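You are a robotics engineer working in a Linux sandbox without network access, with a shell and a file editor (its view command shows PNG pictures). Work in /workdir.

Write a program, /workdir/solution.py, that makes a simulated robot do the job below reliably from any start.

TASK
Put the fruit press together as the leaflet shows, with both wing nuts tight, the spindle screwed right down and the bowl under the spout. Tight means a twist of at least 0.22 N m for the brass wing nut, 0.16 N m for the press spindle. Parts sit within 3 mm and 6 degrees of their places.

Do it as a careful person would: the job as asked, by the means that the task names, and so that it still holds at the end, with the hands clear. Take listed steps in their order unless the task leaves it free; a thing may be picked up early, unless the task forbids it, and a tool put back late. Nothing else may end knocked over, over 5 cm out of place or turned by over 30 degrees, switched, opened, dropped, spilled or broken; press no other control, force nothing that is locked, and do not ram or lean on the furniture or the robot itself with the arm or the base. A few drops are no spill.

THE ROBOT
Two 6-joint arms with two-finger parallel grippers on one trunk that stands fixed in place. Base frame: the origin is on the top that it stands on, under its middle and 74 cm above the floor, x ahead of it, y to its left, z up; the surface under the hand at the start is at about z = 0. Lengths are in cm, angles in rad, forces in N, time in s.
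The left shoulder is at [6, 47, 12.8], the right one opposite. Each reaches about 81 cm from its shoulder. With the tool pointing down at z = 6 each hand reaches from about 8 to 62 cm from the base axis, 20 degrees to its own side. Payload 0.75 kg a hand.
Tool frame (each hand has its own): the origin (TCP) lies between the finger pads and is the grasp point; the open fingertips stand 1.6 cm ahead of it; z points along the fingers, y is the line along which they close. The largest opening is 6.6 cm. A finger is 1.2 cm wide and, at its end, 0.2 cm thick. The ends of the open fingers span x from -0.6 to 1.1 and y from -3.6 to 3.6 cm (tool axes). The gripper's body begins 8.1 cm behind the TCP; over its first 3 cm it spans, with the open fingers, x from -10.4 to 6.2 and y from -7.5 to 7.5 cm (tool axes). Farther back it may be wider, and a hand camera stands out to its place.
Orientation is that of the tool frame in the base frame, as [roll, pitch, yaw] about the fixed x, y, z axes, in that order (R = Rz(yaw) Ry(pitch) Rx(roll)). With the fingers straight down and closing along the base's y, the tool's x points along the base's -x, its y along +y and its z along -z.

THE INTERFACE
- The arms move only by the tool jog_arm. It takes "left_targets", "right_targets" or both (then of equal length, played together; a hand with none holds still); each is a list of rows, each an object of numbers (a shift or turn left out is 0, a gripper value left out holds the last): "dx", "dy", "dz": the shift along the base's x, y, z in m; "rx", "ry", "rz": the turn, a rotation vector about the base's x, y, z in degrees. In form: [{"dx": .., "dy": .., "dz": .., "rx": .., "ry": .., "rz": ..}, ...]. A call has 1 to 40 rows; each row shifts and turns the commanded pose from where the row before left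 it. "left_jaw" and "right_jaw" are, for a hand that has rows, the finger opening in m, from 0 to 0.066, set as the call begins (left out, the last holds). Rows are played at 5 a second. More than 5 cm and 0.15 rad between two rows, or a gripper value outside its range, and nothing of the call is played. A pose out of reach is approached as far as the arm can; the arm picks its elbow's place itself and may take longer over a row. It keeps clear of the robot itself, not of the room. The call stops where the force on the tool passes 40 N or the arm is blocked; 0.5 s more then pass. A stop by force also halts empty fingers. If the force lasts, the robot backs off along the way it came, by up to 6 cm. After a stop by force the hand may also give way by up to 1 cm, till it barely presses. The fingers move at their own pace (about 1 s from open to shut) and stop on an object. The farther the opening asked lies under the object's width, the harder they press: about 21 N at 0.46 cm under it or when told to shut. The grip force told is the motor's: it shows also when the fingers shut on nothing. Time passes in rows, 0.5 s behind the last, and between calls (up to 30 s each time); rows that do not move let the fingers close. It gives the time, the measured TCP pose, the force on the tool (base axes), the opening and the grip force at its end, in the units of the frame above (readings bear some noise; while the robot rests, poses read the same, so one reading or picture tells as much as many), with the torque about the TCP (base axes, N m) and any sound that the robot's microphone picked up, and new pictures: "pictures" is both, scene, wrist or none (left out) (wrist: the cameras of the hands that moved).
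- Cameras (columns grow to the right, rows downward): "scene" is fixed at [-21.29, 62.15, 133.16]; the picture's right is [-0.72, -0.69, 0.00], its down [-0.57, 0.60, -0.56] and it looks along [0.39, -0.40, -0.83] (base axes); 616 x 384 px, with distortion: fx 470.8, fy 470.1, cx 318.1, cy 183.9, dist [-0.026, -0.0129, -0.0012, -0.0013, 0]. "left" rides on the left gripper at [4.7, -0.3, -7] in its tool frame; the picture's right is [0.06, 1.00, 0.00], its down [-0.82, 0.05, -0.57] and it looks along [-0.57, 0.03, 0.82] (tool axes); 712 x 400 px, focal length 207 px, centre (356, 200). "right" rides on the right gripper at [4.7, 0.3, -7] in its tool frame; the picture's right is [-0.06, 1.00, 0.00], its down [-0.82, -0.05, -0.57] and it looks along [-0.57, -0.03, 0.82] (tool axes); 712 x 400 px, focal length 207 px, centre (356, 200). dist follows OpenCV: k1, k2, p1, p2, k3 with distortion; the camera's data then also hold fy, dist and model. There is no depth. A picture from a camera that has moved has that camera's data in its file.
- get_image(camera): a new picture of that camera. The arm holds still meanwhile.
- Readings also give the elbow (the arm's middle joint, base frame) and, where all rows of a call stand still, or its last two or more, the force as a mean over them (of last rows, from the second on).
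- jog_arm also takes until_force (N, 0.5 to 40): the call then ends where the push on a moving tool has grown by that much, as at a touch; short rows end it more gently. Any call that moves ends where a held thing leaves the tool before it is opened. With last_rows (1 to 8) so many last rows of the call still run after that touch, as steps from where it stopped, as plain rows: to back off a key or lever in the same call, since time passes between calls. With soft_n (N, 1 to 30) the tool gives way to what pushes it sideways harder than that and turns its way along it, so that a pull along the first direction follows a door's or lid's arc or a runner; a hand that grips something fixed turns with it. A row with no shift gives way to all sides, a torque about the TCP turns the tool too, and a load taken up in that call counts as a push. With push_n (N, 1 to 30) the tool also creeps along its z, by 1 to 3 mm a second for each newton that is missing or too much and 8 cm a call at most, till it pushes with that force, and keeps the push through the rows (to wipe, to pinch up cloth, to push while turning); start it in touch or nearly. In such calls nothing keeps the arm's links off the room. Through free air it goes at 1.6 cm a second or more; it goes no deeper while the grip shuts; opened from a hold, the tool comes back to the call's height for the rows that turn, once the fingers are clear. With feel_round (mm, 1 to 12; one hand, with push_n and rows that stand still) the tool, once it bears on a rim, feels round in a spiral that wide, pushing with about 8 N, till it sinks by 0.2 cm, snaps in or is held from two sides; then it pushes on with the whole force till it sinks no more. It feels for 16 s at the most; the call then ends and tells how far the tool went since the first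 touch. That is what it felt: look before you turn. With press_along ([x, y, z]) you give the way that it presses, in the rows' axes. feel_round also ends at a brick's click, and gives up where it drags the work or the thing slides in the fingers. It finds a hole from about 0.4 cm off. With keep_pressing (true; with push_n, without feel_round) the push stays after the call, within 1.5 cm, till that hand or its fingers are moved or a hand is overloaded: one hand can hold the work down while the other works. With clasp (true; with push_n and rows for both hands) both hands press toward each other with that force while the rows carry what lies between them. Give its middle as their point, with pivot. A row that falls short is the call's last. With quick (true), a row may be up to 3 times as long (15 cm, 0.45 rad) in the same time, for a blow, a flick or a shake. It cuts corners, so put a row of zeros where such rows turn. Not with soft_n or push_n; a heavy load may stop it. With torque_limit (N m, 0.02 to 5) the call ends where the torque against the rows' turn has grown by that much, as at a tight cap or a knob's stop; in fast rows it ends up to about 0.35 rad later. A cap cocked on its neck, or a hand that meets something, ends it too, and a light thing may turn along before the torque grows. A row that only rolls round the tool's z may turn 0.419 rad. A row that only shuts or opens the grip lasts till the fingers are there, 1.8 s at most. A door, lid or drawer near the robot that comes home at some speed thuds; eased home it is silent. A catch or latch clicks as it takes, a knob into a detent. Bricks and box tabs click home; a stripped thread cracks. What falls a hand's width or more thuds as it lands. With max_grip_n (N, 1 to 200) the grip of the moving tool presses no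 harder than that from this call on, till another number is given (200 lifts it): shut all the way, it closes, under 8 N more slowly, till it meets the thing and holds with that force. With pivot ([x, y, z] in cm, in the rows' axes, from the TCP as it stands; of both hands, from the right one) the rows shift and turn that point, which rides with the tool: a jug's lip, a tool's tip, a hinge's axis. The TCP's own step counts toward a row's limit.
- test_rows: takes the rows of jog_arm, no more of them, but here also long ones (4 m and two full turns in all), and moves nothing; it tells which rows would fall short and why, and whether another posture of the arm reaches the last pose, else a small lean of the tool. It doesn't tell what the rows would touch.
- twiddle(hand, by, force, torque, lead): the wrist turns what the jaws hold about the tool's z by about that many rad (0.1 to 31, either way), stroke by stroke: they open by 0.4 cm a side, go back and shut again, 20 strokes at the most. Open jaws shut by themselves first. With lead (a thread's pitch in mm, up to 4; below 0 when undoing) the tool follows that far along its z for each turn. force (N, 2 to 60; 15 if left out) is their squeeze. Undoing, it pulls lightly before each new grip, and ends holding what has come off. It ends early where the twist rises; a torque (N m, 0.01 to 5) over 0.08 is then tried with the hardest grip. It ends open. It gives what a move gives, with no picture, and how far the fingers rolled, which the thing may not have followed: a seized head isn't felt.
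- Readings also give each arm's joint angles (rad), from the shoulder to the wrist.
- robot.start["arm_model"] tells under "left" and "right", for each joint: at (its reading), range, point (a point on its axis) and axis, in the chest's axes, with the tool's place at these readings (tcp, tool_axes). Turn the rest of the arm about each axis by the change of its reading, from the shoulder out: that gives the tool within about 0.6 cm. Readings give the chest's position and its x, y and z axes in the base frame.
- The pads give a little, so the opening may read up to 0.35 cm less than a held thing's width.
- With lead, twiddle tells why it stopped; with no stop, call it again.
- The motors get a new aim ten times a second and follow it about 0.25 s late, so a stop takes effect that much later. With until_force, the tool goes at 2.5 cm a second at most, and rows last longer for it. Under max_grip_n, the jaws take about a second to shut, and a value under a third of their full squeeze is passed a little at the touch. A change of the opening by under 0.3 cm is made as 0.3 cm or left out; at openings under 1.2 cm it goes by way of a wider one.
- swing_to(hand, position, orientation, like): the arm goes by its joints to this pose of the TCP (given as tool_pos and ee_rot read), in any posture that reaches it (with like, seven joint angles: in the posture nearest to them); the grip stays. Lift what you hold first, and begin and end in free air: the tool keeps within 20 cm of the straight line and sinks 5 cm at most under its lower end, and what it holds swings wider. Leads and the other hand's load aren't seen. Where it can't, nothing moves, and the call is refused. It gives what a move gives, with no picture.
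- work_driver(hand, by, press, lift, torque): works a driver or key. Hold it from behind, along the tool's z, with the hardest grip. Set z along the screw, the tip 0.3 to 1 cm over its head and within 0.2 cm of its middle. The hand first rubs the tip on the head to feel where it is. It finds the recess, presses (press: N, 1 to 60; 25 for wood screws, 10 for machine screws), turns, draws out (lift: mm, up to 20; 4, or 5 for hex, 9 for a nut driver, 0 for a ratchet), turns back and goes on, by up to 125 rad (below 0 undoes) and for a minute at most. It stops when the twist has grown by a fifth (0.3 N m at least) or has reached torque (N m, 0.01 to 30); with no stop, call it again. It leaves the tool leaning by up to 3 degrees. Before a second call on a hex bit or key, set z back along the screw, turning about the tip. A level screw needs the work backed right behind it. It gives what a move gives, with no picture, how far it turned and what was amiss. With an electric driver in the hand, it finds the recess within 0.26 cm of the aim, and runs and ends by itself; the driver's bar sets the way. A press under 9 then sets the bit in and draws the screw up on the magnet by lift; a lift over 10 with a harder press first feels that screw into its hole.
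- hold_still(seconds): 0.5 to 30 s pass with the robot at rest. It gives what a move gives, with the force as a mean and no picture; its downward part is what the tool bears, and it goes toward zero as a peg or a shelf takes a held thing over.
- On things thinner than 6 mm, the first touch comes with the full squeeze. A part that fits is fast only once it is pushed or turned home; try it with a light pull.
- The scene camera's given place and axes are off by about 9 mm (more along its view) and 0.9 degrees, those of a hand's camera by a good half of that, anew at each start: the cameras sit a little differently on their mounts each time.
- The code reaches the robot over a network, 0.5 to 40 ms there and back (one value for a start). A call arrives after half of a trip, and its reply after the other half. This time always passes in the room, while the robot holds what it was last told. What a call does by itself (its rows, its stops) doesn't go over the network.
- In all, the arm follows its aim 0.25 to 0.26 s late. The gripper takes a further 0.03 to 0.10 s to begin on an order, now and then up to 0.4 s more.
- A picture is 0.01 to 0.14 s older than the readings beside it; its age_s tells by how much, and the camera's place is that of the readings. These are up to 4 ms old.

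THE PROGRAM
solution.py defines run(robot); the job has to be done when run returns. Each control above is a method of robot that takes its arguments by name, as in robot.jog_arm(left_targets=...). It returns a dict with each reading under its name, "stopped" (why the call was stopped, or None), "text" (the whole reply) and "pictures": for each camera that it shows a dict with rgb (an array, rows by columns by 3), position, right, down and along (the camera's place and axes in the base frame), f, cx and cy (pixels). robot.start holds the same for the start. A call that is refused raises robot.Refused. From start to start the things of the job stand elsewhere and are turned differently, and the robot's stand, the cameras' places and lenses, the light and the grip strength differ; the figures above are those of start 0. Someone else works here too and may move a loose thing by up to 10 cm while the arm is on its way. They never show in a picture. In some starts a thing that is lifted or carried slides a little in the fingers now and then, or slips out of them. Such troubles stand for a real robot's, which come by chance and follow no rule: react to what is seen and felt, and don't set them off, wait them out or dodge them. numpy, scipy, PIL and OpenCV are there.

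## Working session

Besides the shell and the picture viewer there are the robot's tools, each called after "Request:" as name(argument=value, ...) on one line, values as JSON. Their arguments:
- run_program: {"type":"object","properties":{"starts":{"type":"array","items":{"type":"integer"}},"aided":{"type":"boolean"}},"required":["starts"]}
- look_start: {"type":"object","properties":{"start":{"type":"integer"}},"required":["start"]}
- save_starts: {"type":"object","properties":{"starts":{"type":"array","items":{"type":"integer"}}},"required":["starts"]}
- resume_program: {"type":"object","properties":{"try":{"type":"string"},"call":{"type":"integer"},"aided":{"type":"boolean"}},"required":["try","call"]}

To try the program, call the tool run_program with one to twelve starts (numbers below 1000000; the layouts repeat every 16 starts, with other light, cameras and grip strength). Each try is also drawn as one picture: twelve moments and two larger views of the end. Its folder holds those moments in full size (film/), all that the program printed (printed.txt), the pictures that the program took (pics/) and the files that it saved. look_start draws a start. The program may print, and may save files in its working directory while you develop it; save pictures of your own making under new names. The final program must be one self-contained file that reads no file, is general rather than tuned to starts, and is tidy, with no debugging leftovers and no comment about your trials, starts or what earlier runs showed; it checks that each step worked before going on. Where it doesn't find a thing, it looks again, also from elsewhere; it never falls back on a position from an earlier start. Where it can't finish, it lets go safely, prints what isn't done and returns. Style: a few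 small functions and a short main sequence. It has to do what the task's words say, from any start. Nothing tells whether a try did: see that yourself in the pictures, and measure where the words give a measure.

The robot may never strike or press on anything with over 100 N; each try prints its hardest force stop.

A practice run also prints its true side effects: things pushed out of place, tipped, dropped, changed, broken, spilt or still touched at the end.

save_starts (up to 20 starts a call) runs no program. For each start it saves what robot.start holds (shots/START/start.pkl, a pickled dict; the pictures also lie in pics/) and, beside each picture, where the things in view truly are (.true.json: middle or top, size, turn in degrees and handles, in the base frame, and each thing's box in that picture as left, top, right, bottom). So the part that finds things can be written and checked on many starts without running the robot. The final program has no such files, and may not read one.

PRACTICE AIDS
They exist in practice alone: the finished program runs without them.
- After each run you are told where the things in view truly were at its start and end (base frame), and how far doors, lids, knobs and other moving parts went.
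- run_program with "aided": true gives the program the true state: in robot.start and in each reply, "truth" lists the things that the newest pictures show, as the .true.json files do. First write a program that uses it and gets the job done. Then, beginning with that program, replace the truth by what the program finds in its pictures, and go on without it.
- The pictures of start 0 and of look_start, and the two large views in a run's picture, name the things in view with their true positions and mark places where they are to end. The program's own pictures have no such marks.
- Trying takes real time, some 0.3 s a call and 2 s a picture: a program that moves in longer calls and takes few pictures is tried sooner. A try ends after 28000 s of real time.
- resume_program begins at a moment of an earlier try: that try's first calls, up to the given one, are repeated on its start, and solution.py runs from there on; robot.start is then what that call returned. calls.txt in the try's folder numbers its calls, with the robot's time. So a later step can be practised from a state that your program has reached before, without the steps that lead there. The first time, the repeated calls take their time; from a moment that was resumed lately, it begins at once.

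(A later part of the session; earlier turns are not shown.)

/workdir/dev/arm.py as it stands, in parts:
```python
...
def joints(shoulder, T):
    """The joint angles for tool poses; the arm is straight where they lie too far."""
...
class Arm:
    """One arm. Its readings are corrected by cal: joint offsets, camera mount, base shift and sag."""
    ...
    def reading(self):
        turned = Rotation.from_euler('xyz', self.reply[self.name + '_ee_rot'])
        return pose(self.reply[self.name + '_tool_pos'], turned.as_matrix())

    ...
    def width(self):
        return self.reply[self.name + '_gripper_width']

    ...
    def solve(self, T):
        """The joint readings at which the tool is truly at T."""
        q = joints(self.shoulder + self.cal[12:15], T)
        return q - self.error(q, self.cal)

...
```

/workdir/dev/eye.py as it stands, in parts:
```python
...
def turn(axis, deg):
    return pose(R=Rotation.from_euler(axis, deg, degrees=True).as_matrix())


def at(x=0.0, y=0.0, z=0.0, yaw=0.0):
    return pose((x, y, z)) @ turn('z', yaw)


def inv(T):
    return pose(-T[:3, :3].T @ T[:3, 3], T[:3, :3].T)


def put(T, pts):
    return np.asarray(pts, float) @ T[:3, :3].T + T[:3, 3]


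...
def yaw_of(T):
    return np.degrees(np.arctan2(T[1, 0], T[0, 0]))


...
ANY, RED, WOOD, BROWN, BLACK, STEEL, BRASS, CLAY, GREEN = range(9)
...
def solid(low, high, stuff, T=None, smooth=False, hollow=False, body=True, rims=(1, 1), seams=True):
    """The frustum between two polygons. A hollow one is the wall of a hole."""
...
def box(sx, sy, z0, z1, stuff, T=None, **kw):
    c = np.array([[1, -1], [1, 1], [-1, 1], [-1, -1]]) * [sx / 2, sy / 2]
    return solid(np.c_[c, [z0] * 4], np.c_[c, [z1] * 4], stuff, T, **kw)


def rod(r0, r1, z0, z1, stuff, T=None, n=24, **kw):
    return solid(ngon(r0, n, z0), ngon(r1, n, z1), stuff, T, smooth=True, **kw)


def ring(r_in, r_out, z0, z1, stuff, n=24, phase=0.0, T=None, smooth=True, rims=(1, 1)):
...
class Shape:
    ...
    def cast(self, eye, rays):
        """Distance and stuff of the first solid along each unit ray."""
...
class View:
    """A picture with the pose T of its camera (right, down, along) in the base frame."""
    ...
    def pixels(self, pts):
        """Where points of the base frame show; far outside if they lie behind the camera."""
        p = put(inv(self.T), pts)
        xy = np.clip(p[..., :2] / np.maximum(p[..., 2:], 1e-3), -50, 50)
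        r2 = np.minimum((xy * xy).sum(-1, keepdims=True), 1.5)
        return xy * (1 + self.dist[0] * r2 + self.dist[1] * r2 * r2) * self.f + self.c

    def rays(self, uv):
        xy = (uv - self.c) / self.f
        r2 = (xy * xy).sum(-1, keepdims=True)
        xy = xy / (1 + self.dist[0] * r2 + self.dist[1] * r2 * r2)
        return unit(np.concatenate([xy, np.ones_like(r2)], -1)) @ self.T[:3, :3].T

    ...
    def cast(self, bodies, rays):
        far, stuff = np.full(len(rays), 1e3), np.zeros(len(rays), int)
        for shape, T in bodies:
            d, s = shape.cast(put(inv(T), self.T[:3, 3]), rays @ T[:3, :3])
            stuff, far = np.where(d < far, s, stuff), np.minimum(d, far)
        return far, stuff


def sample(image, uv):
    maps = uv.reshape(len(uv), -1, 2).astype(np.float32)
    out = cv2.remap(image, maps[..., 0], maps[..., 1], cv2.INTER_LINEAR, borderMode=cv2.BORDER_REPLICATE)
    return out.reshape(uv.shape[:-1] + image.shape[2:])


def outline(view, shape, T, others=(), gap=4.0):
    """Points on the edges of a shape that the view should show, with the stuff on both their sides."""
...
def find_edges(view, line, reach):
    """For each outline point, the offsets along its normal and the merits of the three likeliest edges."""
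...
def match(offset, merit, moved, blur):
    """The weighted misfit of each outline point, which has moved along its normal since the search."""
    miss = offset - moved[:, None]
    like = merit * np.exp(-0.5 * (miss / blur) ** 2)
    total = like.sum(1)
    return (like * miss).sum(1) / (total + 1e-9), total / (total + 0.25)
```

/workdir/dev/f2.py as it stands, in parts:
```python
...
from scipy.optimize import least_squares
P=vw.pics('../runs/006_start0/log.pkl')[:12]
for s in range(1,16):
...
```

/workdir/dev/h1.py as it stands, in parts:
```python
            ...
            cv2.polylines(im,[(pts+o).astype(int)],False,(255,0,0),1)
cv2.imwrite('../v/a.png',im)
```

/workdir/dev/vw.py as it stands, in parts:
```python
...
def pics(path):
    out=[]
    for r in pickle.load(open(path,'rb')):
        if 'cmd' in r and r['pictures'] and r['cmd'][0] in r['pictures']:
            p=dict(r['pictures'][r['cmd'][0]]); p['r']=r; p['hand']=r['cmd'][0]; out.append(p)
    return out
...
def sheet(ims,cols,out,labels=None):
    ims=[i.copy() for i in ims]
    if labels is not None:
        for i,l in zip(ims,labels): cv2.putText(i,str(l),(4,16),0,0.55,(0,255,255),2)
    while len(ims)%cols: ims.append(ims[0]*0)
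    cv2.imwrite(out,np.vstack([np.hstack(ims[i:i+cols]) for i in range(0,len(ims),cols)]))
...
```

```bash
cd /workdir; cat runs/009_start8/left.txt; grep -v hold runs/009_start11/right.txt; python - <<'E'
import re,glob,numpy as np
A=[]
for f in sorted(glob.glob('runs/009_start*/*t.txt')):
    L=open(f).read().splitlines()
    if len(L)<24: continue
    A.append([[float(x) for x in re.search(r'\[(.*?)\]',l).group(1).split()] for l in L])
A=np.array(A).reshape(-1,13,3); print(np.sqrt((A**2).mean(0)).round(2).T)
E
```

```text
slid [-1.9 -0.  -0.2]
  [-0.5  0.1 -0.2] [ 0.03 -0.54  0.67 -0.14 -0.81 -0.1 ]
  [1.7 0.4 0.7] [ 0.13  0.25 -0.43  0.22  0.27  0.49]
  [-0.3 -1.3  0.9] [ 0.16  0.3  -0.52 -0.6   0.43  0.09]
down [-0.6  1.8  0.3]
  hold 1 [-0.8  1.9  0.3] [-0.01 -0.04  0.05 -0.   -0.01 -0.01]
  hold 2 [-1.   2.   0.2] [-0.02 -0.08  0.11 -0.   -0.03 -0.02]
  hold 4 [-1.2  1.8 -0.1] [-0.07 -0.08  0.17 -0.   -0.09 -0.07]
  hold 8 [-1.6  1.9  0. ] [-0.11 -0.15  0.23  0.   -0.08  0.01]
down [ 0.8 -0.3 -0.1]
  [ 0.5 -0.2 -0.3] [ 0.01  0.17 -0.13  0.04  0.08  0.24]
  [-0.   0.6 -2.5] [ 0.07  0.17  0.28 -0.   -0.05  0.3 ]
  [ 0.1  0.5 -2.8] [ 0.07  0.24  0.26  0.   -0.04  0.29]
slid [ 0.7  1.  -0.4]
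  [ 0.8  0.7 -0.6] [ 0.22 -0.02  0.14 -0.21 -0.11  0.02]
  [ 0.7  0.8 -0.2] [ 0.2  -0.04  0.1  -0.17 -0.05 -0.23]
  [-0.8 -1.  -0.2] [ 0.22 -0.09  0.21 -0.87 -0.27 -0.38]
down [1.7 0.7 0.3]
  hold 1 [1.5 0.7 0.4] [-0.02 -0.03  0.02  0.    0.01 -0.02]
  hold 2 [1.2 0.7 0.5] [-0.05 -0.07  0.06  0.01  0.01 -0.05]
  hold 4 [1.  0.8 0.5] [-0.06 -0.11  0.12 -0.   -0.01  0.  ]
  hold 8 [0.5 0.8 1. ] [-0.06 -0.25  0.23 -0.1  -0.08  0.11]
down [-1.7  0.2 -1.2]
  [-0.7  0.  -0.8] [-0.12 -0.15  0.38  0.12 -0.27 -0.21]
  [-0.6  0.1 -0.7] [-0.09 -0.11  0.29  0.11 -0.17 -0.07]
  [ 1.4  0.6 -0. ] [ 0.29 -0.32  0.53 -0.26 -0.77  0.28]
slid [-0.8 -0.9 -0.4]
  [ 0.2  0.4 -0.5] [ 0.06 -0.2   0.33 -0.07 -0.53  0.06]
  [-0.6 -0.8 -0.8] [-0.07 -0.2   0.39  0.09 -0.18  0.05]
  [ 0.8 -0.2 -1. ] [-0.2  -0.36  0.61  0.13 -0.87 -0.07]
down [-0.5  0.   0.5]
down [1.1 0.1 3.4]
  [ 0.6 -0.6 -0.6] [-0.21 -0.27  0.43  0.12 -0.55 -0.09]
  [ 0.2 -1.2 -2.2] [-0.27 -0.03  0.45  0.19 -0.24 -0.15]
  [ 0.   0.5 -0.2] [-0.36  0.02  0.01  0.73 -0.1  -0.22]
slid [ 1.7 -0.3 -1.4]
  [ 0.1  0.3 -0.2] [ 0.02 -0.1   0.21  0.   -0.31 -0.29]
  [-1.8 -0.4 -0.3] [ 0.12 -0.27  0.44  0.04 -0.07  0.2 ]
  [-0.4  0.4  0.2] [ 0.15 -0.27  0.38 -0.19 -0.47  0.3 ]
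down [ 0.2 -1.3  2.3]
down [-0.7  0.5 -1.5]
  [-0.2  0.9  1.7] [ 0.15 -0.23  0.07 -0.13 -0.35  0.14]
  [0.6 0.3 0.9] [ 0.17  0.03 -0.2  -0.46  0.    0.63]
  [0.1 0.9 0.2] [ 0.23  0.18 -0.31 -0.4   0.14  0.07]
[[1.19 0.49 0.66 0.69 0.82 0.84 0.89 0.97 1.13 0.79 0.64 0.57 0.56]
 [1.05 0.59 0.56 0.66 0.88 0.95 1.04 1.2  1.54 0.91 0.67 0.74 0.59]
 [1.87 0.83 1.44 1.75 1.38 1.44 1.53 1.76 2.18 2.05 1.17 1.75 1.65]]
```

```bash
cd /workdir/dev; cat > t1.py <<'E'
from arm import *
import pickle
np.set_printoptions(precision=2,suppress=True,linewidth=200)
def series(path,h):
  log=pickle.load(open(path,'rb'))
  class R: start=log[0][2]
  a=Arm(R,h); C=a.reading().copy(); out=[]
  for i,(n,kw,r) in enumerate(log[1:]):
    if h+'_targets' not in kw and n!='hold_still': continue
    cs=[]
    for row in kw.get(h+'_targets',[]):
        C[:3,3]+=np.array([row.get(k,0) for k in('dx','dy','dz')])*100
        C[:3,:3]=Rotation.from_rotvec(np.radians([row.get(k,0) for k in('rx','ry','rz')])).as_matrix()@C[:3,:3]
        cs.append(joints(a.shoulder,C))
    a.reply=r
    out.append((r['t'],np.degrees(joints(a.shoulder,C)),np.degrees(a.q),np.degrees(np.delete(r[h+'_joint angles'],2)),cs))
  return out
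if __name__=='__main__':
  o=series('../runs/009_start8/log.pkl','left')
  for p,n in zip(o[8:34],o[9:35]): print('%5.1f'%(n[0]-p[0]),'dc',n[1]-p[1],'dq',n[2]-p[2],'c-q',n[1]-n[2])
E
python t1.py
```

```text
  2.3 dc [ 1.11 -1.8  10.28 -1.17 -9.05 -0.57] dq [ 0.29 -2.22 10.83 -0.87 -9.18 -0.75] c-q [-0.49 -0.47  0.79  1.11 -1.2  -0.88]
  1.2 dc [ 0.26 -0.01  0.02 -0.05 -0.36  0.93] dq [ 0.31 -0.2   0.24 -0.22 -0.59  0.29] c-q [-0.54 -0.28  0.58  1.27 -0.97 -0.24]
  1.1 dc [ 0.02  1.43 -1.42  0.28  0.74  0.15] dq [ 0.09  0.79 -1.09  0.35  1.08  0.59] c-q [-0.62  0.36  0.25  1.2  -1.31 -0.68]
  1.1 dc [-0.01  0.01 -0.02 -0.6   0.25 -0.94] dq [ 0.03  0.05 -0.09 -0.81  0.16 -0.4 ] c-q [-0.66  0.32  0.31  1.41 -1.22 -1.22]
  2.0 dc [-0.73 -1.43  3.5   0.8  -2.48 -0.18] dq [-0.04 -0.67  2.81  0.63 -2.18 -0.26] c-q [-1.35 -0.44  1.01  1.58 -1.52 -1.14]
  1.5 dc [0. 0. 0. 0. 0. 0.] dq [-0.01 -0.04  0.05 -0.   -0.01 -0.01] c-q [-1.34 -0.4   0.96  1.58 -1.52 -1.13]
  2.5 dc [0. 0. 0. 0. 0. 0.] dq [-0.01 -0.04  0.07 -0.   -0.03 -0.01] c-q [-1.32 -0.36  0.9   1.58 -1.49 -1.11]
  4.5 dc [0. 0. 0. 0. 0. 0.] dq [-0.05 -0.    0.06 -0.   -0.06 -0.05] c-q [-1.28 -0.36  0.84  1.58 -1.43 -1.07]
  8.6 dc [0. 0. 0. 0. 0. 0.] dq [-0.04 -0.07  0.06  0.    0.01  0.08] c-q [-1.24 -0.29  0.78  1.58 -1.44 -1.14]
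  1.9 dc [ 0.02  1.28  1.57 -0.26 -2.04  0.74] dq [ 0.06  0.49  1.36 -0.05 -1.91  0.35] c-q [-1.28  0.5   0.98  1.36 -1.58 -0.75]
  1.1 dc [ 0.93 -0.01  0.01  0.24  0.34  0.24] dq [ 0.41 -0.07  0.11  0.06 -0.05  0.53] c-q [-0.77  0.56  0.88  1.55 -1.18 -1.04]
  1.1 dc [ 0.   -0.   -0.01 -0.26  0.18  0.01] dq [ 0.06  0.01  0.41 -0.04 -0.13  0.06] c-q [-0.82  0.55  0.46  1.33 -0.88 -1.09]
  1.2 dc [-0.   -0.    0.   -0.11 -0.27 -0.01] dq [-0.    0.06 -0.02  0.    0.01 -0.  ] c-q [-0.82  0.49  0.48  1.22 -1.15 -1.09]
  1.9 dc [ -0.63   1.36 -14.6    0.07  12.02  -0.61] dq [ -0.3    2.2  -15.49   0.08  12.65  -0.91] c-q [-1.15 -0.36  1.37  1.21 -1.79 -0.79]
  1.7 dc [ -2.39  16.28 -20.25  -2.13  -5.98   8.03] dq [ -2.68  15.93 -18.89  -2.37  -6.53   7.25] c-q [-0.87  0.    0.01  1.45 -1.24 -0.01]
  2.2 dc [ 0.62 -2.65 10.01  0.5  -7.6   0.13] dq [ 0.28 -1.65  9.19  0.15 -7.56  0.86] c-q [-0.53 -1.    0.83  1.8  -1.29 -0.74]
  1.1 dc [-0.01 -0.02 -0.04 -0.48 -0.07 -0.89] dq [ 0.01 -0.03  0.09 -0.05 -0.17 -0.5 ] c-q [-0.55 -0.99  0.7   1.37 -1.19 -1.13]
  1.1 dc [ 0.    0.   -0.   -0.27 -0.   -0.  ] dq [-0.02 -0.02 -0.04  0.04  0.06 -0.25] c-q [-0.53 -0.96  0.74  1.05 -1.25 -0.89]
  1.2 dc [ 0.    0.   -0.   -0.27 -0.04 -0.  ] dq [ 0.02 -0.05  0.11 -0.7  -0.22 -0.15] c-q [-0.54 -0.91  0.63  1.49 -1.07 -0.74]
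  1.9 dc [-0.77 -0.29  2.29  1.04 -1.86  1.02] dq [-0.11 -0.1   1.93  1.11 -1.64  0.96] c-q [-1.2  -1.11  0.99  1.42 -1.29 -0.69]
  1.5 dc [0. 0. 0. 0. 0. 0.] dq [-0.02 -0.03  0.02  0.    0.01 -0.02] c-q [-1.18 -1.08  0.98  1.42 -1.3  -0.67]
  2.5 dc [0. 0. 0. 0. 0. 0.] dq [-0.03 -0.04  0.04  0.01  0.   -0.03] c-q [-1.15 -1.04  0.94  1.41 -1.3  -0.64]
  4.6 dc [0. 0. 0. 0. 0. 0.] dq [-0.01 -0.04  0.06 -0.01 -0.02  0.05] c-q [-1.14 -1.    0.87  1.42 -1.28 -0.69]
  8.5 dc [0. 0. 0. 0. 0. 0.] dq [-0.   -0.13  0.11 -0.1  -0.07  0.11] c-q [-1.14 -0.86  0.76  1.52 -1.21 -0.8 ]
  1.9 dc [-0.06 -0.17  2.35 -0.32 -2.1  -1.22] dq [-0.16 -0.19  2.58 -0.22 -1.93 -0.86] c-q [-1.04 -0.84  0.54  1.43 -1.38 -1.16]
  1.1 dc [ 1.03 -0.14  0.05  0.24 -0.41  1.19] dq [ 0.37 -0.19  0.24  0.13 -0.49  0.47] c-q [-0.39 -0.79  0.35  1.54 -1.3  -0.45]
```

```bash
cd /workdir/dev; cat > data.py <<'E'
import pickle,glob,json,numpy as np
def path(s): return f'/workdir/runs/{"008" if s<8 else "009"}_start{s}/log.pkl'
def load(s): return pickle.load(open(path(s),'rb'))
def shots(log):
    out=[]
    for n,kw,r in log[1:]:
        for h in('left','right'):
            if r.get('pictures') and h in r['pictures']: out.append((h,r))
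    return out
E
python - <<'E'
import sys; sys.path.insert(0,'/workdir/dev')
from data import *; import vw,cv2
ims=[]
for s,i in ((1,2),(3,5),(5,8),(6,9),(8,12),(10,8),(12,4),(13,11),(14,1)):
    h,r=shots(load(s))[i]; ims.append(vw.up(r['pictures'][h]['rgb'],1))
vw.sheet([cv2.resize(i,None,fx=.8,fy=.8,interpolation=cv2.INTER_AREA) for i in ims],3,'/workdir/v/a.png')
print(shots(load(10))[8][1]['truth'][:2])
E
```

```text
[{'name': 'press stave', 'centre': [33.7, 25.9, 4.6], 'size': [1.2, 4.4, 8.0], 'yaw': -57.0, 'tilt': 0, 'foot_top_z': [0.6, 8.6]}, {'name': 'press stave', 'centre': [35.8, 22.6, 4.6], 'size': [1.2, 4.4, 8.0], 'yaw': -57.0, 'tilt': 0, 'foot_top_z': [0.6, 8.6]}]
```

View /workdir/v/a.png

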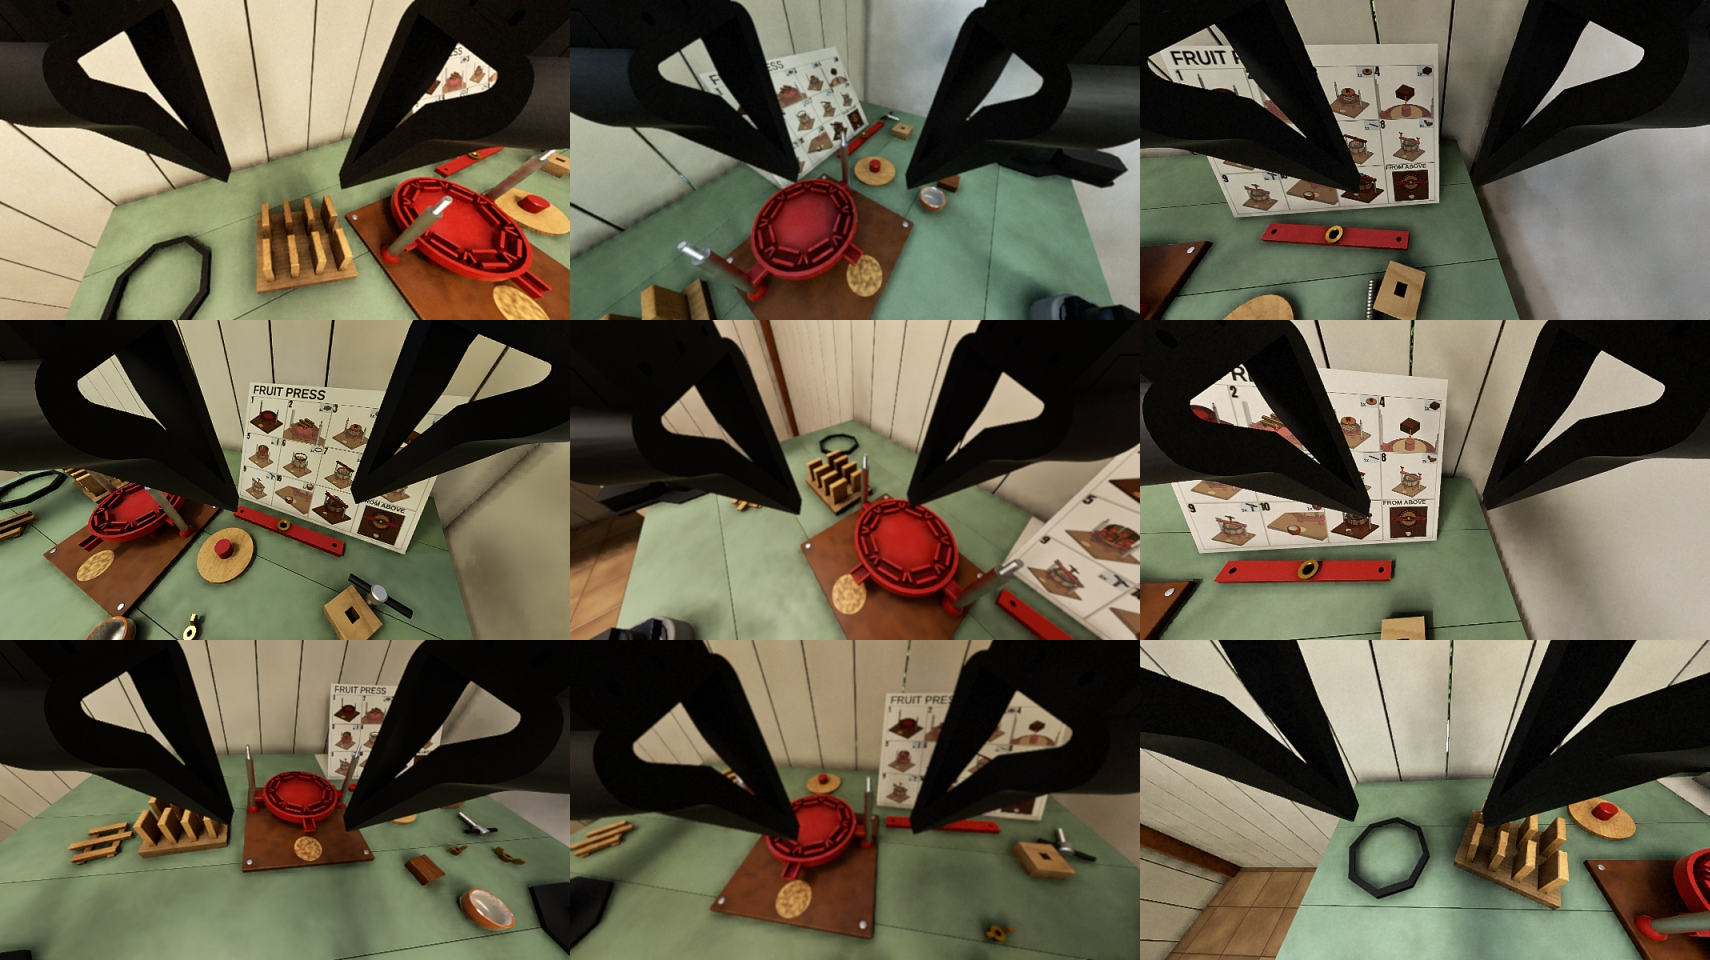

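```bash
cd /workdir/dev; cat > t2.py <<'E'
from ba import *
import models0
objs,Ts=pickle.load(open('m3.pkl','rb'))
for k,o in objs.items(): print(k,{a:round(float(b),2) for a,b in o['par'].items()})
par,TT=pickle.load(open('f2.pkl','rb')); print(par)
P=vw.pics('../runs/006_start0/log.pkl')[:12]
ims=[]
for i in (0,2,5,7):
    p=P[i]; v=View(p); v.T=TT[i]; w=p['r'][p['hand']+'_gripper_width']
    im=vw.up(p['rgb'],.5)
    secs=[(1.55,-.3,.84,.02,.08),(-3,-1.75,1.85,.42,1.8),(-5.3,-2.4,3.2,.6,2.6)]
    for k in(1,-1):
        pts=np.array([[x,k*(y+w/2),z] for z,x0,x1,y0,y1 in secs for x in(x0,x1) for y in(y0,y1)])
        uv=v.size-1-v.pixels(pts); cv2.polylines(im,[cv2.convexHull(np.rint(uv).astype('i4'))],True,(0,255,255),1)
        pts=np.array([[x,k*(y+w/2),z] for z in(-5.3,-6.9) for x in(-2.6,3.2) for y in(.6,14)])
        uv=v.size-1-v.pixels(pts); cv2.polylines(im,[cv2.convexHull(np.rint(uv).astype('i4'))],True,(255,0,255),1)
    cv2.putText(im,str(w),(340,390),0,.7,(255,255,255),2); ims.append(im)
vw.sheet(ims,2,'../v/a.png')
E
python t2.py
```

```text
press {'bx0': -16.42, 'bx1': 9.91, 'by': 13.88, 'bz': 1.32, 'mr': 3.03, 'mx': -12.78, 'sx': 1.39, 'sr': 0.47, 'sz': 0.22, 'ri': 8.69, 'ro': 9.22, 'rb': 9.19, 'floor': 6.41, 'rim': 7.4, 'under': 5.55, 'wt': 0.38, 'wl': 3.35, 'wall': 7.76, 'pr': 6.81, 'wr': 0.88, 'el': 1.28, 'eo': -0.01, 'er': 2.42, 'py': 11.81, 'prr': 0.8, 'fz': 2.99, 'sh': 16.51, 'str': 0.35, 'top': 19.24, 'f0': 1.35, 'f1': 1.47, 'f2': 0.95, 'fm': 2.01, 'lw': 2.0, 'l0': 6.2, 'l1': 6.44, 'spx': -11.6, 'spt': 0.35, 'sp0': 5.65, 'sp1': 5.9, 'sp2': 6.94, 'spy': 1.01, 'spw': 2.18}
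stave {}
rack {'a': 17.0, 'b': 13.25, 'h': 2.2}
grid {'l0': 10.6, 'l1': 7.14, 'w': 1.4, 'z': 0.77, 'h': 1.6, 'y': 3.49, 'rw': 1.18, 'rl': 8.8, 'x': 2.45}
plate {'r': 5.8, 'z': 1.17, 'k': 1.57, 'h': 3.8}
block {'a': 4.6, 'h': 2.4}
beam {'l': 27.0, 'w': 3.0, 'z': 1.35, 'r': 1.45, 'h': 2.2, 'ri': 0.89, 'hr': 0.46, 'hx': 11.81}
nut {'r': 0.92, 'h': 1.17, 'ri': 0.43, 'x0': 0.86, 'z0': 0.21, 'x1': 2.23, 'z1': 1.09, 'z2': 2.08, 'x2': 1.41, 'z3': 1.19, 't': 0.25}
bowl {'r0': 2.03, 'r1': 2.63, 'z1': 0.87, 'r2': 2.77, 'z2': 1.98, 'r3': 2.8, 'h': 3.3, 'ri': 2.51}
spindle {'r': 0.6, 'z': 5.09, 'hr': 1.07, 'h': 7.2, 'br': 0.57, 'bl': 4.2, 'bz': 6.31}
stand {'a': 6.02, 'h': 2.96, 'b': 1.63}
[-0.28  0.86  0.03 -0.02  1.52 -1.78  1.83  0.42  1.84  1.9 ]
```

View /workdir/v/a.png

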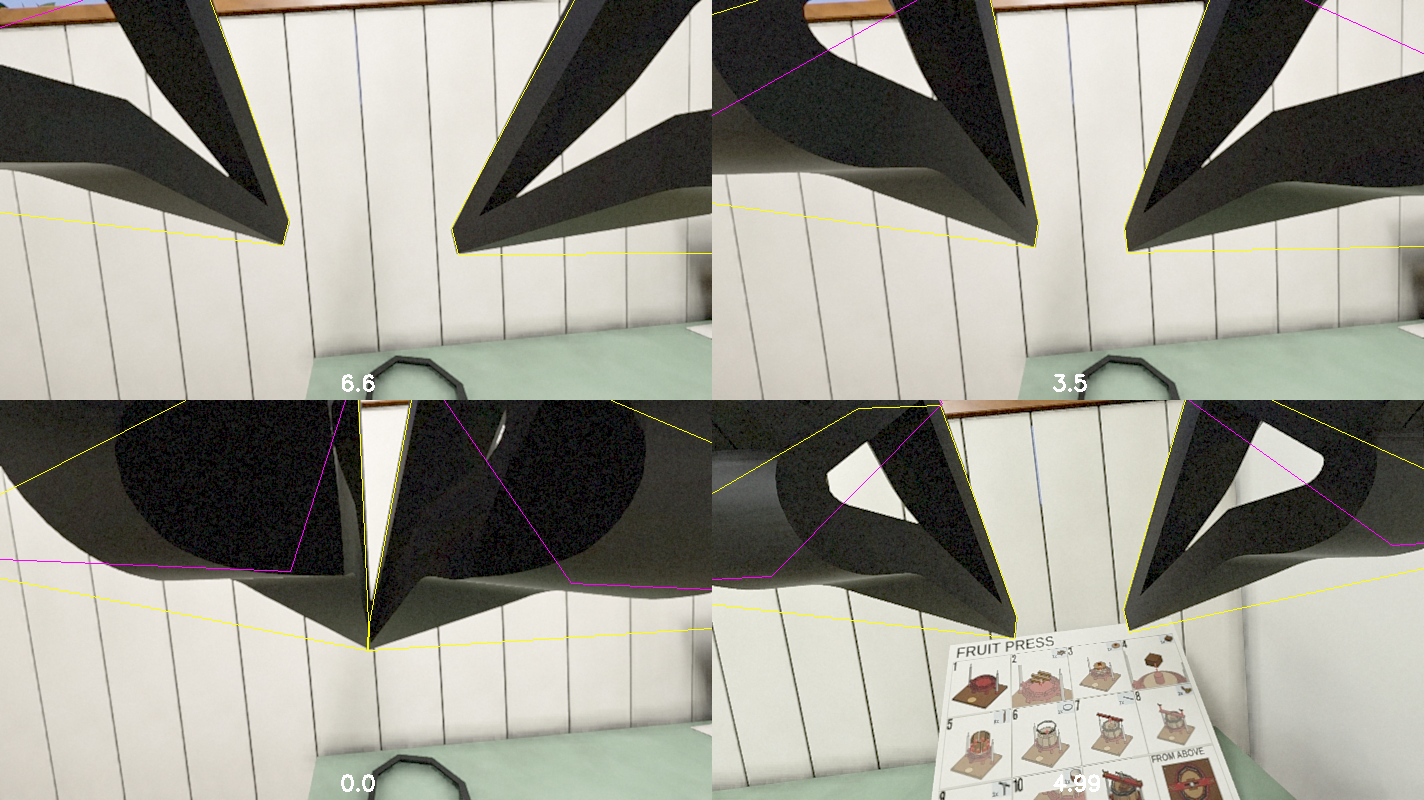

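```bash
cd /workdir/dev; cat > t3.py <<'E'
from ba import *
import models0 as M
objs,Ts=pickle.load(open('m3.pkl','rb'))
P=vw.pics('../runs/005_start0/log.pkl')
print(sorted(Ts), [(k,[ (T[:3,3].round(1).tolist(),round(yaw_of(T))) for T in o['T']][:2]) for k,o in objs.items()])
print([(i,P[i]['hand'],np.round(P[i]['position']).tolist()) for i in range(35,len(P))])
vw.sheet([vw.big(vw.up(P[i]['rgb'],.45)[130:,100:612],1.4) for i in (39,40,41,42)],2,'../v/a.png')
E
python t3.py
```

```text
[0, 1, 2, 3, 4, 5, 6, 7, 8, 9, 10, 11, 12, 13, 14, 15, 16, 17, 18, 19, 20, 21, 23, 24, 25, 29, 30, 31, 32, 33, 34, 36, 37, 38] [('press', [([41.0, -10.0, 0.0], 0)]), ('stave', [([31.3, 21.2, 0.6], -63), ([33.2, 17.6, 0.6], -63)]), ('rack', [([37.1, 17.4, 0.0], -62)]), ('grid', [([21.8, 38.9, 0.0], -125)]), ('plate', [([40.3, -36.3, 0.0], -7)]), ('block', [([29.8, -67.9, -0.0], -42)]), ('beam', [([51.4, -39.0, 0.0], -88)]), ('nut', [([24.0, -54.7, 0.0], -91), ([32.0, -55.9, -0.0], 142)]), ('bowl', [([24.7, -40.1, 0.0], -91)]), ('spindle', [([41.5, -64.7, 1.2], 101)]), ('stand', [([41.6, -56.5, 0.0], 0)])]
[(35, 'left', [23.0, 18.0, 20.0]), (36, 'left', [19.0, 40.0, 18.0]), (37, 'left', [18.0, 48.0, 16.0]), (38, 'left', [12.0, 39.0, 15.0]), (39, 'left', [50.0, 43.0, 15.0]), (40, 'left', [47.0, 35.0, 13.0]), (41, 'left', [53.0, 38.0, 12.0]), (42, 'left', [49.0, 38.0, 9.0])]
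```

View /workdir/v/a.png

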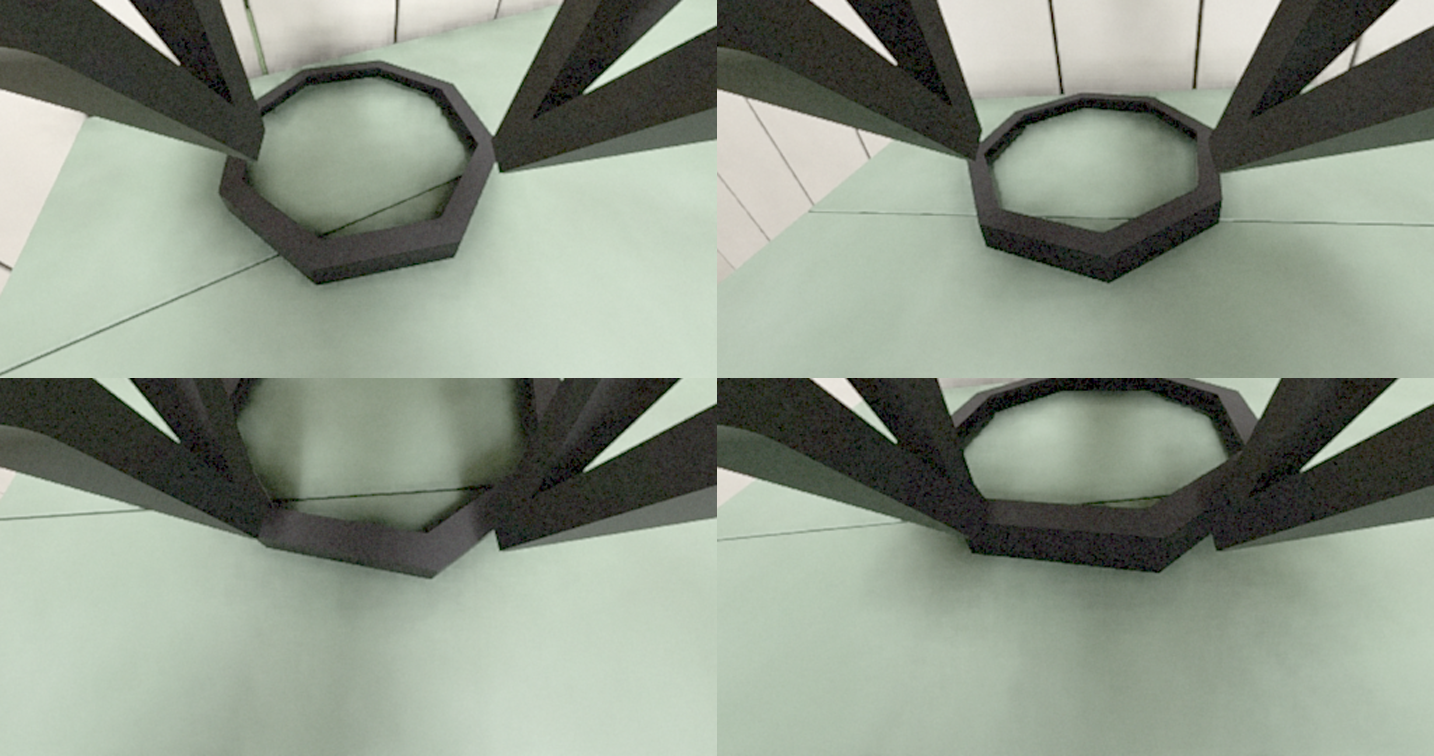

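```bash
cd /workdir/dev; cat > parts.py <<'E'
from eye import *

# ---------------------------------------------------------------- the parts, each standing on its own origin

BOARD, FLOOR, POCKET_TOP, POCKET_RING = 1.32, 6.4, 7.76, 6.81
POST, SHOULDER, STUD_TOP, MAT = 11.81, 16.51, 19.24, -12.78
OCTAGON = 1 / np.cos(np.pi / 8)


def press_solids():
    s = box(26.33, 27.76, 0, BOARD, BROWN, at(-3.255))
    s += rod(3.03, 3.03, 1.2, BOARD + 0.02, WOOD, at(MAT), n=32, rims=(0, 1))
    s += ring(8.69, 9.22, FLOOR, 7.4, RED, n=32, rims=(0, 1)) + rod(9.19, 9.22, 5.55, FLOOR, RED, n=32, rims=(1, 0))
    s += box(2.71, 2.18, 5.65, 5.9, RED, at(-10.245))
    for side in (-1, 1):
        for k in range(8):
            pocket = at(yaw=22.5 + 45 * k) @ at(POCKET_RING)
            s += box(0.38, 3.35, FLOOR, POCKET_TOP, RED, pocket @ at(side * 0.88))
            s += box(1.28, 0.38, FLOOR, POCKET_TOP, RED, pocket @ at(0, side * 2.42))
        post = at(0, side * POST)
        s += rod(0.8, 0.8, 3, SHOULDER, STEEL, post) + rod(0.36, 0.36, SHOULDER, STUD_TOP, STEEL, post, 16, rims=(0, 1))
        s += rod(1.35, 1.47, BOARD, 2, RED, post, rims=(1, 0)) + rod(1.47, 0.95, 2, 3, RED, post, rims=(0, 0))
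        s += box(2, 2.5, 6.2, 6.44, RED, at(0, side * 10.15)) + box(2.71, 0.35, 5.9, 6.94, RED, at(-10.245, side * 1.01))
        for x in (-15.03, 8.52):
            s += rod(0.47, 0.47, 1.2, 1.54, STEEL, at(x, side * 12.49), 12, rims=(0, 1), seams=False)
    return s


def bore(r, z0, z1, stuff, T=None, n=12):
    return rod(r, r, z0, z1 + 0.01, stuff, T, n, hollow=True, rims=(0, 1), seams=False)


def both(make):
    return make(np.eye(4)) + make(turn('z', 180))


WING = np.array([[0.86, 0.21], [2.23, 1.09], [2.23, 2.08], [1.41, 2.08], [0.86, 1.19]])
SLOTS = [at(x, y, 0.6) for x in (-6, -2, 2, 6) for y in (-3.3, 3.3)]
SOLIDS = dict(
    press=press_solids(),
    grid=box(10.6, 1.4, 0.77, 1.6, WOOD) + both(lambda T: box(7.14, 1.4, 0.77, 1.6, WOOD, T @ at(0, 3.49))
                                                + box(1.18, 8.8, 0, 0.77, WOOD, T @ at(2.45))),
    plate=rod(5.8, 5.8, 0, 1.17, WOOD, n=40) + rod(1.57, 1.57, 1.17, 3.8, RED),
    block=box(4.6, 4.6, 0, 2.4, BROWN),
    stave=box(1.2, 4.4, 0, 8, WOOD),
    hoop=ring(6.7 * OCTAGON, 7.85 * OCTAGON, 1.2, 1.7, BLACK, 8, 22.5, smooth=False)
    + ring(7.5 * OCTAGON, 7.85 * OCTAGON, 0, 1.2, BLACK, 8, 22.5, smooth=False, rims=(1, 0)),
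    beam=box(27, 3, 0, 1.35, RED) + rod(1.45, 1.45, 1.35, 2.2, BRASS) + bore(0.89, 1.35, 2.2, BRASS, n=24)
    + both(lambda T: bore(0.46, 0, 1.35, RED, T @ at(POST))),
    nut=rod(0.92, 0.92, 0, 1.17, BRASS, n=20) + bore(0.43, 0, 1.17, BRASS)
    + both(lambda T: solid(np.c_[WING, [-0.25] * 5], np.c_[WING, [0.25] * 5], BRASS, T @ turn('x', 90))),
    spindle=rod(0.6, 0.6, 0, 5.09, STEEL, n=16, rims=(1, 0)) + rod(1.07, 1.07, 5.09, 7.2, STEEL)
    + rod(0.57, 0.57, -4.2, 4.2, BLACK, at(z=6.31) @ turn('y', 90), 16),
    bowl=rod(2.03, 2.63, 0, 0.87, CLAY, rims=(1, 0)) + rod(2.63, 2.77, 0.87, 1.98, CLAY, rims=(0, 0))
    + rod(2.77, 2.8, 1.98, 3.3, CLAY, rims=(0, 1)) + bore(2.51, 1.98, 3.3, CLAY, n=24),
    rack=box(17, 13.25, 0, 2.2, WOOD),
    stand=box(6, 6, 0, 3, WOOD) + box(1.6, 1.6, 0, 3.01, WOOD, hollow=True, rims=(0, 1), seams=False))
SOLIDS['staves'] = SOLIDS['rack'] + sum((box(1.2, 4.4, 1.6, 8, WOOD, T) for T in SLOTS), [])
SHAPES = {name: Shape(solids) for name, solids in SOLIDS.items()}
TABLE = (Shape(box(400, 400, -1, 0, GREEN)), np.eye(4))

FINGER_TIP = np.array([[0.85, 0.02, 1.54], [0.85, 0.06, 1.54], [-0.29, 0.06, 1.54], [-0.29, 0.02, 1.54]])
FINGER_ROOT = np.array([[1.84, 0.42, -3], [1.84, 1.83, -3], [-1.77, 1.88, -3], [-1.77, 0.42, -3]])


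def fingers(width):
    sections = [[((s + [0, width / 2, 0]) * [1, side, 1])[::side] for s in (FINGER_ROOT, FINGER_TIP)] for side in (1, -1)]
    return Shape(sum((solid(root, tip, BLACK, rims=(0, 1)) for root, tip in sections), []))
E
cat >> eye.py <<'E'


def agreement(view, line, uv):
    """How well the colours on both sides of each candidate edge suit the stuff that should lie there."""
    chance = np.ones((len(uv), uv.shape[1] - 6))
    for stuff, beside in zip(line['sides'].T, (uv[:, 1:-5], uv[:, 5:-1])):
        known = stuff[:, None] != ANY
        p = view.chance(beside, np.where(stuff == ANY, line['own'], stuff)[:, None])
        chance *= np.where(known, 0.2 + 0.8 * np.sqrt(p), 1 - 0.6 * p)
    return chance


def adjust(terms, x, sigma, reaches, centre=0.0):
    """Fit the numbers x to the pictures' edges, held to centre by their spread sigma.

    terms(x) lists (view, camera pose, shape, its pose, other bodies). Returns x, and for each term the count of
    outline points and of those that found an edge."""
    x, sigma = np.array(x, float), np.asarray(sigma, float)
    for reach in reaches:
        now = terms(x)
        nearby = [terms(x + 1e-3 * sigma * e) for e in np.eye(len(x))]
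        found, tally = [], np.zeros((len(now), 2))
        for k, (view, camera, shape, T, others) in enumerate(now):
            view.T = camera
            line = outline(view, shape, T, others)
            if len(line['uv']) < 4:
                continue
            pts = put(T, line['local'])
            pull = np.stack([((view.pixels(pts + 1e-3 * e) - line['uv']) * line['normal']).sum(1)
                             for e in np.eye(3)], 1) / 1e-3 @ T[:3, :3]
            steps = np.array([inv(T) @ camera @ inv(n[k][1]) @ n[k][3] for n in nearby])
            steps = np.c_[steps[:, :3, 3], (steps[:, [2, 0, 1], [1, 2, 0]] - steps[:, [1, 2, 0], [2, 0, 1]]) / 2]
            found.append((k, np.c_[pull, np.cross(line['local'], pull)] @ steps.T / 1e-3, *find_edges(view, line, reach)))
        step, blur = np.zeros(len(x)), max(0.8, reach / 3)
        for _ in range(6):
            H, g = np.eye(len(x)), (centre - x) / sigma - step
            for k, J, offset, merit in found:
                miss, weight = match(offset, merit, J @ step, blur)
                tally[k] = len(weight), weight.sum()
                weight = weight / blur ** 2 / (1 + len(weight) / 300)
                H, g = H + J.T @ (J * weight[:, None]), g + J.T @ (weight * miss)
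            step += np.linalg.solve(H, g)
        x += step * sigma
    for view, camera, *_ in terms(x):
        view.T = camera
    return x, tally
E
cat > t4.py <<'E'
from ba import *
from parts import *
objs,Ts=pickle.load(open('m3.pkl','rb'))
P=vw.pics('../runs/005_start0/log.pkl')
bodies=[(SHAPES[k],T) for k,o in objs.items() for T in o['T']]+[TABLE]
D={k:[] for k in range(1,9)}
for i,T in Ts.items():
    v=View(P[i]); v.T=T
    uv=np.mgrid[3:709:3,260:397:3].reshape(2,-1).T.astype(float)
    far,st=v.cast(bodies,v.rays(uv))
    for d in ((2.5,0),(-2.5,0),(0,2.5),(0,-2.5)): st=st*(v.cast(bodies,v.rays(uv+d))[1]==st)
    c=np.log(sample(v.rgb,uv[:,None])[:,0]+8)
    for k in D: D[k].append(c[(st==k)&(far<40)])
D={k:np.vstack(v) for k,v in D.items()}
g=np.median(D[GREEN],0); print(np.exp(g)-8)
for k,c in D.items():
    c=c-g; f=np.c_[c[:,0]-c[:,1],c[:,2]-c[:,1],c.mean(1)]
    print(k,len(c),np.percentile(f,[10,50,90],axis=0).T.round(2).tolist())
E
python t4.py; python - <<'E'
import sys; sys.path.insert(0,'/workdir/dev')
from data import *
T={}
for s in (10,12):
  for h,r in shots(load(s)):
    for t in r['truth']: T[t['name']]=t
for t in T.values(): print(t)
E
```

```text
[66.78 70.54 52.42]
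1 7211 [[0.02, 1.34, 1.79], [-0.01, 0.12, 0.26], [-1.84, -1.07, -0.03]]
2 7092 [[0.01, 0.26, 0.39], [-0.4, -0.17, 0.2], [-1.79, -0.1, 0.72]]
3 1742 [[-0.04, 0.08, 0.79], [-0.37, 0.15, 0.28], [-1.94, -1.57, -0.25]]
4 47 [[-0.05, 0.01, 0.09], [0.11, 0.18, 0.26], [-1.96, -1.67, -1.17]]
5 4284 [[-0.02, 0.06, 0.17], [0.03, 0.14, 0.25], [-1.94, -1.56, 0.45]]
6 188 [[-0.02, 0.16, 0.61], [-0.91, 0.14, 0.26], [-1.96, -0.89, -0.03]]
{'name': 'press stave', 'centre': [40.5, 20.8, 4.6], 'size': [1.2, 4.4, 8.0], 'yaw': -86.0, 'tilt': 0, 'foot_top_z': [0.6, 8.6]}
{'name': 'press hoop', 'centre': [57.3, 35.6, 0.9], 'size': [15.7, 15.7, 1.7], 'yaw': -93.0, 'tilt': 0, 'foot_top_z': [0.0, 1.7]}
{'name': 'drain grid', 'centre': [34.0, 44.0, 0.8], 'size': [10.6, 8.8, 1.6], 'yaw': 103.0, 'tilt': 0, 'foot_top_z': [0.0, 1.6]}
{'name': 'pressing plate', 'centre': [39.4, -27.9, 1.9], 'size': [11.6, 11.6, 3.8], 'yaw': -86.0, 'tilt': 0, 'foot_top_z': [0.0, 3.8]}
{'name': 'packing block', 'centre': [21.3, -22.9, 1.2], 'size': [4.6, 4.6, 2.4], 'yaw': -167.0, 'tilt': 0, 'foot_top_z': [0.0, 2.4]}
{'name': 'cross beam', 'centre': [50.4, -32.1, 1.1], 'size': [27.0, 3.0, 2.2], 'yaw': -87.0, 'tilt': 0, 'foot_top_z': [0.0, 2.2]}
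{'name': 'cider bowl', 'centre': [13.5, -27.4, 1.7], 'size': [5.6, 5.6, 3.3], 'yaw': 105.0, 'tilt': 0, 'foot_top_z': [0.0, 3.3]}
{'name': 'brass wing nut', 'centre': [22.3, -44.8, 1.1], 'size': [4.4, 1.8, 2.1], 'yaw': 25.0, 'tilt': 0, 'foot_top_z': [0.0, 2.1]}
{'name': 'press spindle', 'centre': [29.9, -52.4, 3.6], 'size': [8.4, 2.2, 7.2], 'yaw': -55.0, 'tilt': 0, 'foot_top_z': [0.0, 7.2]}
{'name': 'screw holder', 'centre': [36.5, -51.5, 1.5], 'size': [6.0, 6.0, 3.0], 'yaw': -90.0, 'tilt': 0, 'foot_top_z': [0.0, 3.0]}
{'name': 'leaflet', 'centre': [60.8, -36.8, 13.3], 'size': [42.0, 19.3, 26.5], 'yaw': -88.0, 'tilt': 0, 'foot_top_z': [0.0, 26.5]}
{'name': 'stave holder', 'centre': [39.7, 22.7, 1.1], 'size': [17.0, 13.2, 2.2], 'yaw': -57.0, 'tilt': 0, 'foot_top_z': [0.0, 2.2]}Traceback (most recent call last):
  File "/workdir/dev/t4.py", line 18, in <module>
    print(k,len(c),np.percentile(f,[10,50,90],axis=0).T.round(2).tolist())
                   ~~~~~~~~~~~~~^^^^^^^^^^^^^^^^^^^^^
    return _quantile_unchecked(
        a, q, axis, out, overwrite_input, method, keepdims, weights)
    return _ureduce(a,
                    func=_quantile_ureduce_func,
    ...<5 lines>...
                    overwrite_input=overwrite_input,
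                    method=method)
    r = func(a, **kwargs)
    result = _quantile(arr,
                       quantiles=q,
    ...<2 lines>...
                       out=out,
                       weights=wgt)
    slices_having_nans = np.isnan(arr[-1, ...])
                                  ~~~^^^^^^^^^
IndexError: index -1 is out of bounds for axis 0 with size 0
```

```bash
cd /workdir/dev; sed -i 's/260:397:3/3:140:3/' t4.py; python t4.py
```

```text
[105.85 126.49 100.12]
1 19045 [[0.84, 1.54, 1.89], [-0.05, 0.09, 0.2], [-1.99, -0.92, -0.28]]
2 31597 [[0.35, 0.41, 0.54], [-0.49, -0.3, -0.17], [-1.35, -0.05, 0.24]]
3 44184 [[0.51, 0.67, 0.82], [-0.51, -0.35, -0.01], [-1.95, -0.66, -0.27]]Traceback (most recent call last):
  File "/workdir/dev/t4.py", line 18, in <module>
    print(k,len(c),np.percentile(f,[10,50,90],axis=0).T.round(2).tolist())
                   ~~~~~~~~~~~~~^^^^^^^^^^^^^^^^^^^^^
    return _quantile_unchecked(
        a, q, axis, out, overwrite_input, method, keepdims, weights)
    return _ureduce(a,
                    func=_quantile_ureduce_func,
    ...<5 lines>...
                    overwrite_input=overwrite_input,
                    method=method)
    r = func(a, **kwargs)
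    result = _quantile(arr,
                       quantiles=q,
    ...<2 lines>...
                       out=out,
                       weights=wgt)
    slices_having_nans = np.isnan(arr[-1, ...])
                                  ~~~^^^^^^^^^
IndexError: index -1 is out of bounds for axis 0 with size 0
```

```bash
cd /workdir/dev; cat > t5.py <<'E'
from data import *; from eye import *
np.set_printoptions(precision=2,suppress=True,linewidth=220)
for s in range(16):
    S=shots(load(s)); o=[]
    for hand in('left','right'):
        M=[]
        for h,r in S:
            if h!=hand: continue
            v=View(r['pictures'][h]); uv=np.mgrid[3:709:4,3:130:4].reshape(2,-1).T.astype(float)
            d=v.rays(uv); p=v.T[:3,3]-d*v.T[2,3]/d[:,2:]
            k=(p[:,0]>5)&(p[:,0]<60)&(abs(p[:,1])<65)
            c=np.log(sample(v.rgb,uv[k][:,None])[:,0]+8); f=np.c_[c[:,0]-c[:,1],c[:,2]-c[:,1],c.mean(1)]
            f=f[f[:,0]<np.percentile(f[:,0],20)+.08]; M.append(np.median(f,0))
        M=np.array(M); o+=[np.median(M,0),np.ptp(M,axis=0)]
    print(s,*o)
E
python t5.py
```

```text
0 [-0.15 -0.18  5.  ] [0.02 0.03 0.2 ] [-0.17 -0.2   4.88] [0.04 0.07 0.49]
1 [-0.05 -0.3   5.  ] [0.01 0.03 0.13] [-0.03 -0.3   4.87] [0.02 0.08 0.33]
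2 [-0.15 -0.22  4.95] [0.01 0.06 0.32] [-0.1  -0.22  4.72] [0.04 0.04 0.32]
3 [-0.23 -0.18  4.83] [0.02 0.04 0.27] [-0.19 -0.2   4.72] [0.03 0.03 0.33]
4 [-0.1  -0.22  5.08] [0.02 0.04 0.24] [-0.09 -0.22  4.84] [0.03 0.07 0.35]
5 [-0.13 -0.2   4.91] [0.02 0.04 0.27] [-0.16 -0.18  4.72] [0.03 0.04 0.27]
6 [-0.1  -0.31  4.87] [0.02 0.04 0.22] [-0.12 -0.28  4.88] [0.04 0.06 0.36]
7 [-0.09 -0.26  5.15] [0.02 0.04 0.08] [-0.13 -0.24  4.92] [0.04 0.07 0.25]
8 [-0.04 -0.29  4.97] [0.01 0.03 0.18] [-0.05 -0.27  4.89] [0.02 0.07 0.44]
9 [-0.1  -0.27  4.99] [0.01 0.03 0.22] [-0.11 -0.25  4.96] [0.04 0.05 0.31]
10 [-0.05 -0.27  5.15] [0.02 0.04 0.18] [-0.09 -0.24  4.85] [0.05 0.08 0.36]
11 [-0.1  -0.27  4.9 ] [0.02 0.02 0.37] [-0.1  -0.27  4.66] [0.04 0.04 0.41]
12 [-0.1  -0.29  4.78] [0.01 0.02 0.22] [-0.17 -0.23  4.69] [0.03 0.03 0.29]
13 [-0.02 -0.37  4.56] [0.01 0.04 0.31] [-0.05 -0.32  4.5 ] [0.03 0.04 0.44]
14 [-0.15 -0.17  5.02] [0.02 0.04 0.19] [-0.15 -0.17  4.8 ] [0.03 0.03 0.29]
15 [-0.05 -0.29  4.91] [0.01 0.05 0.43] [-0.02 -0.31  4.81] [0.03 0.06 0.28]
```

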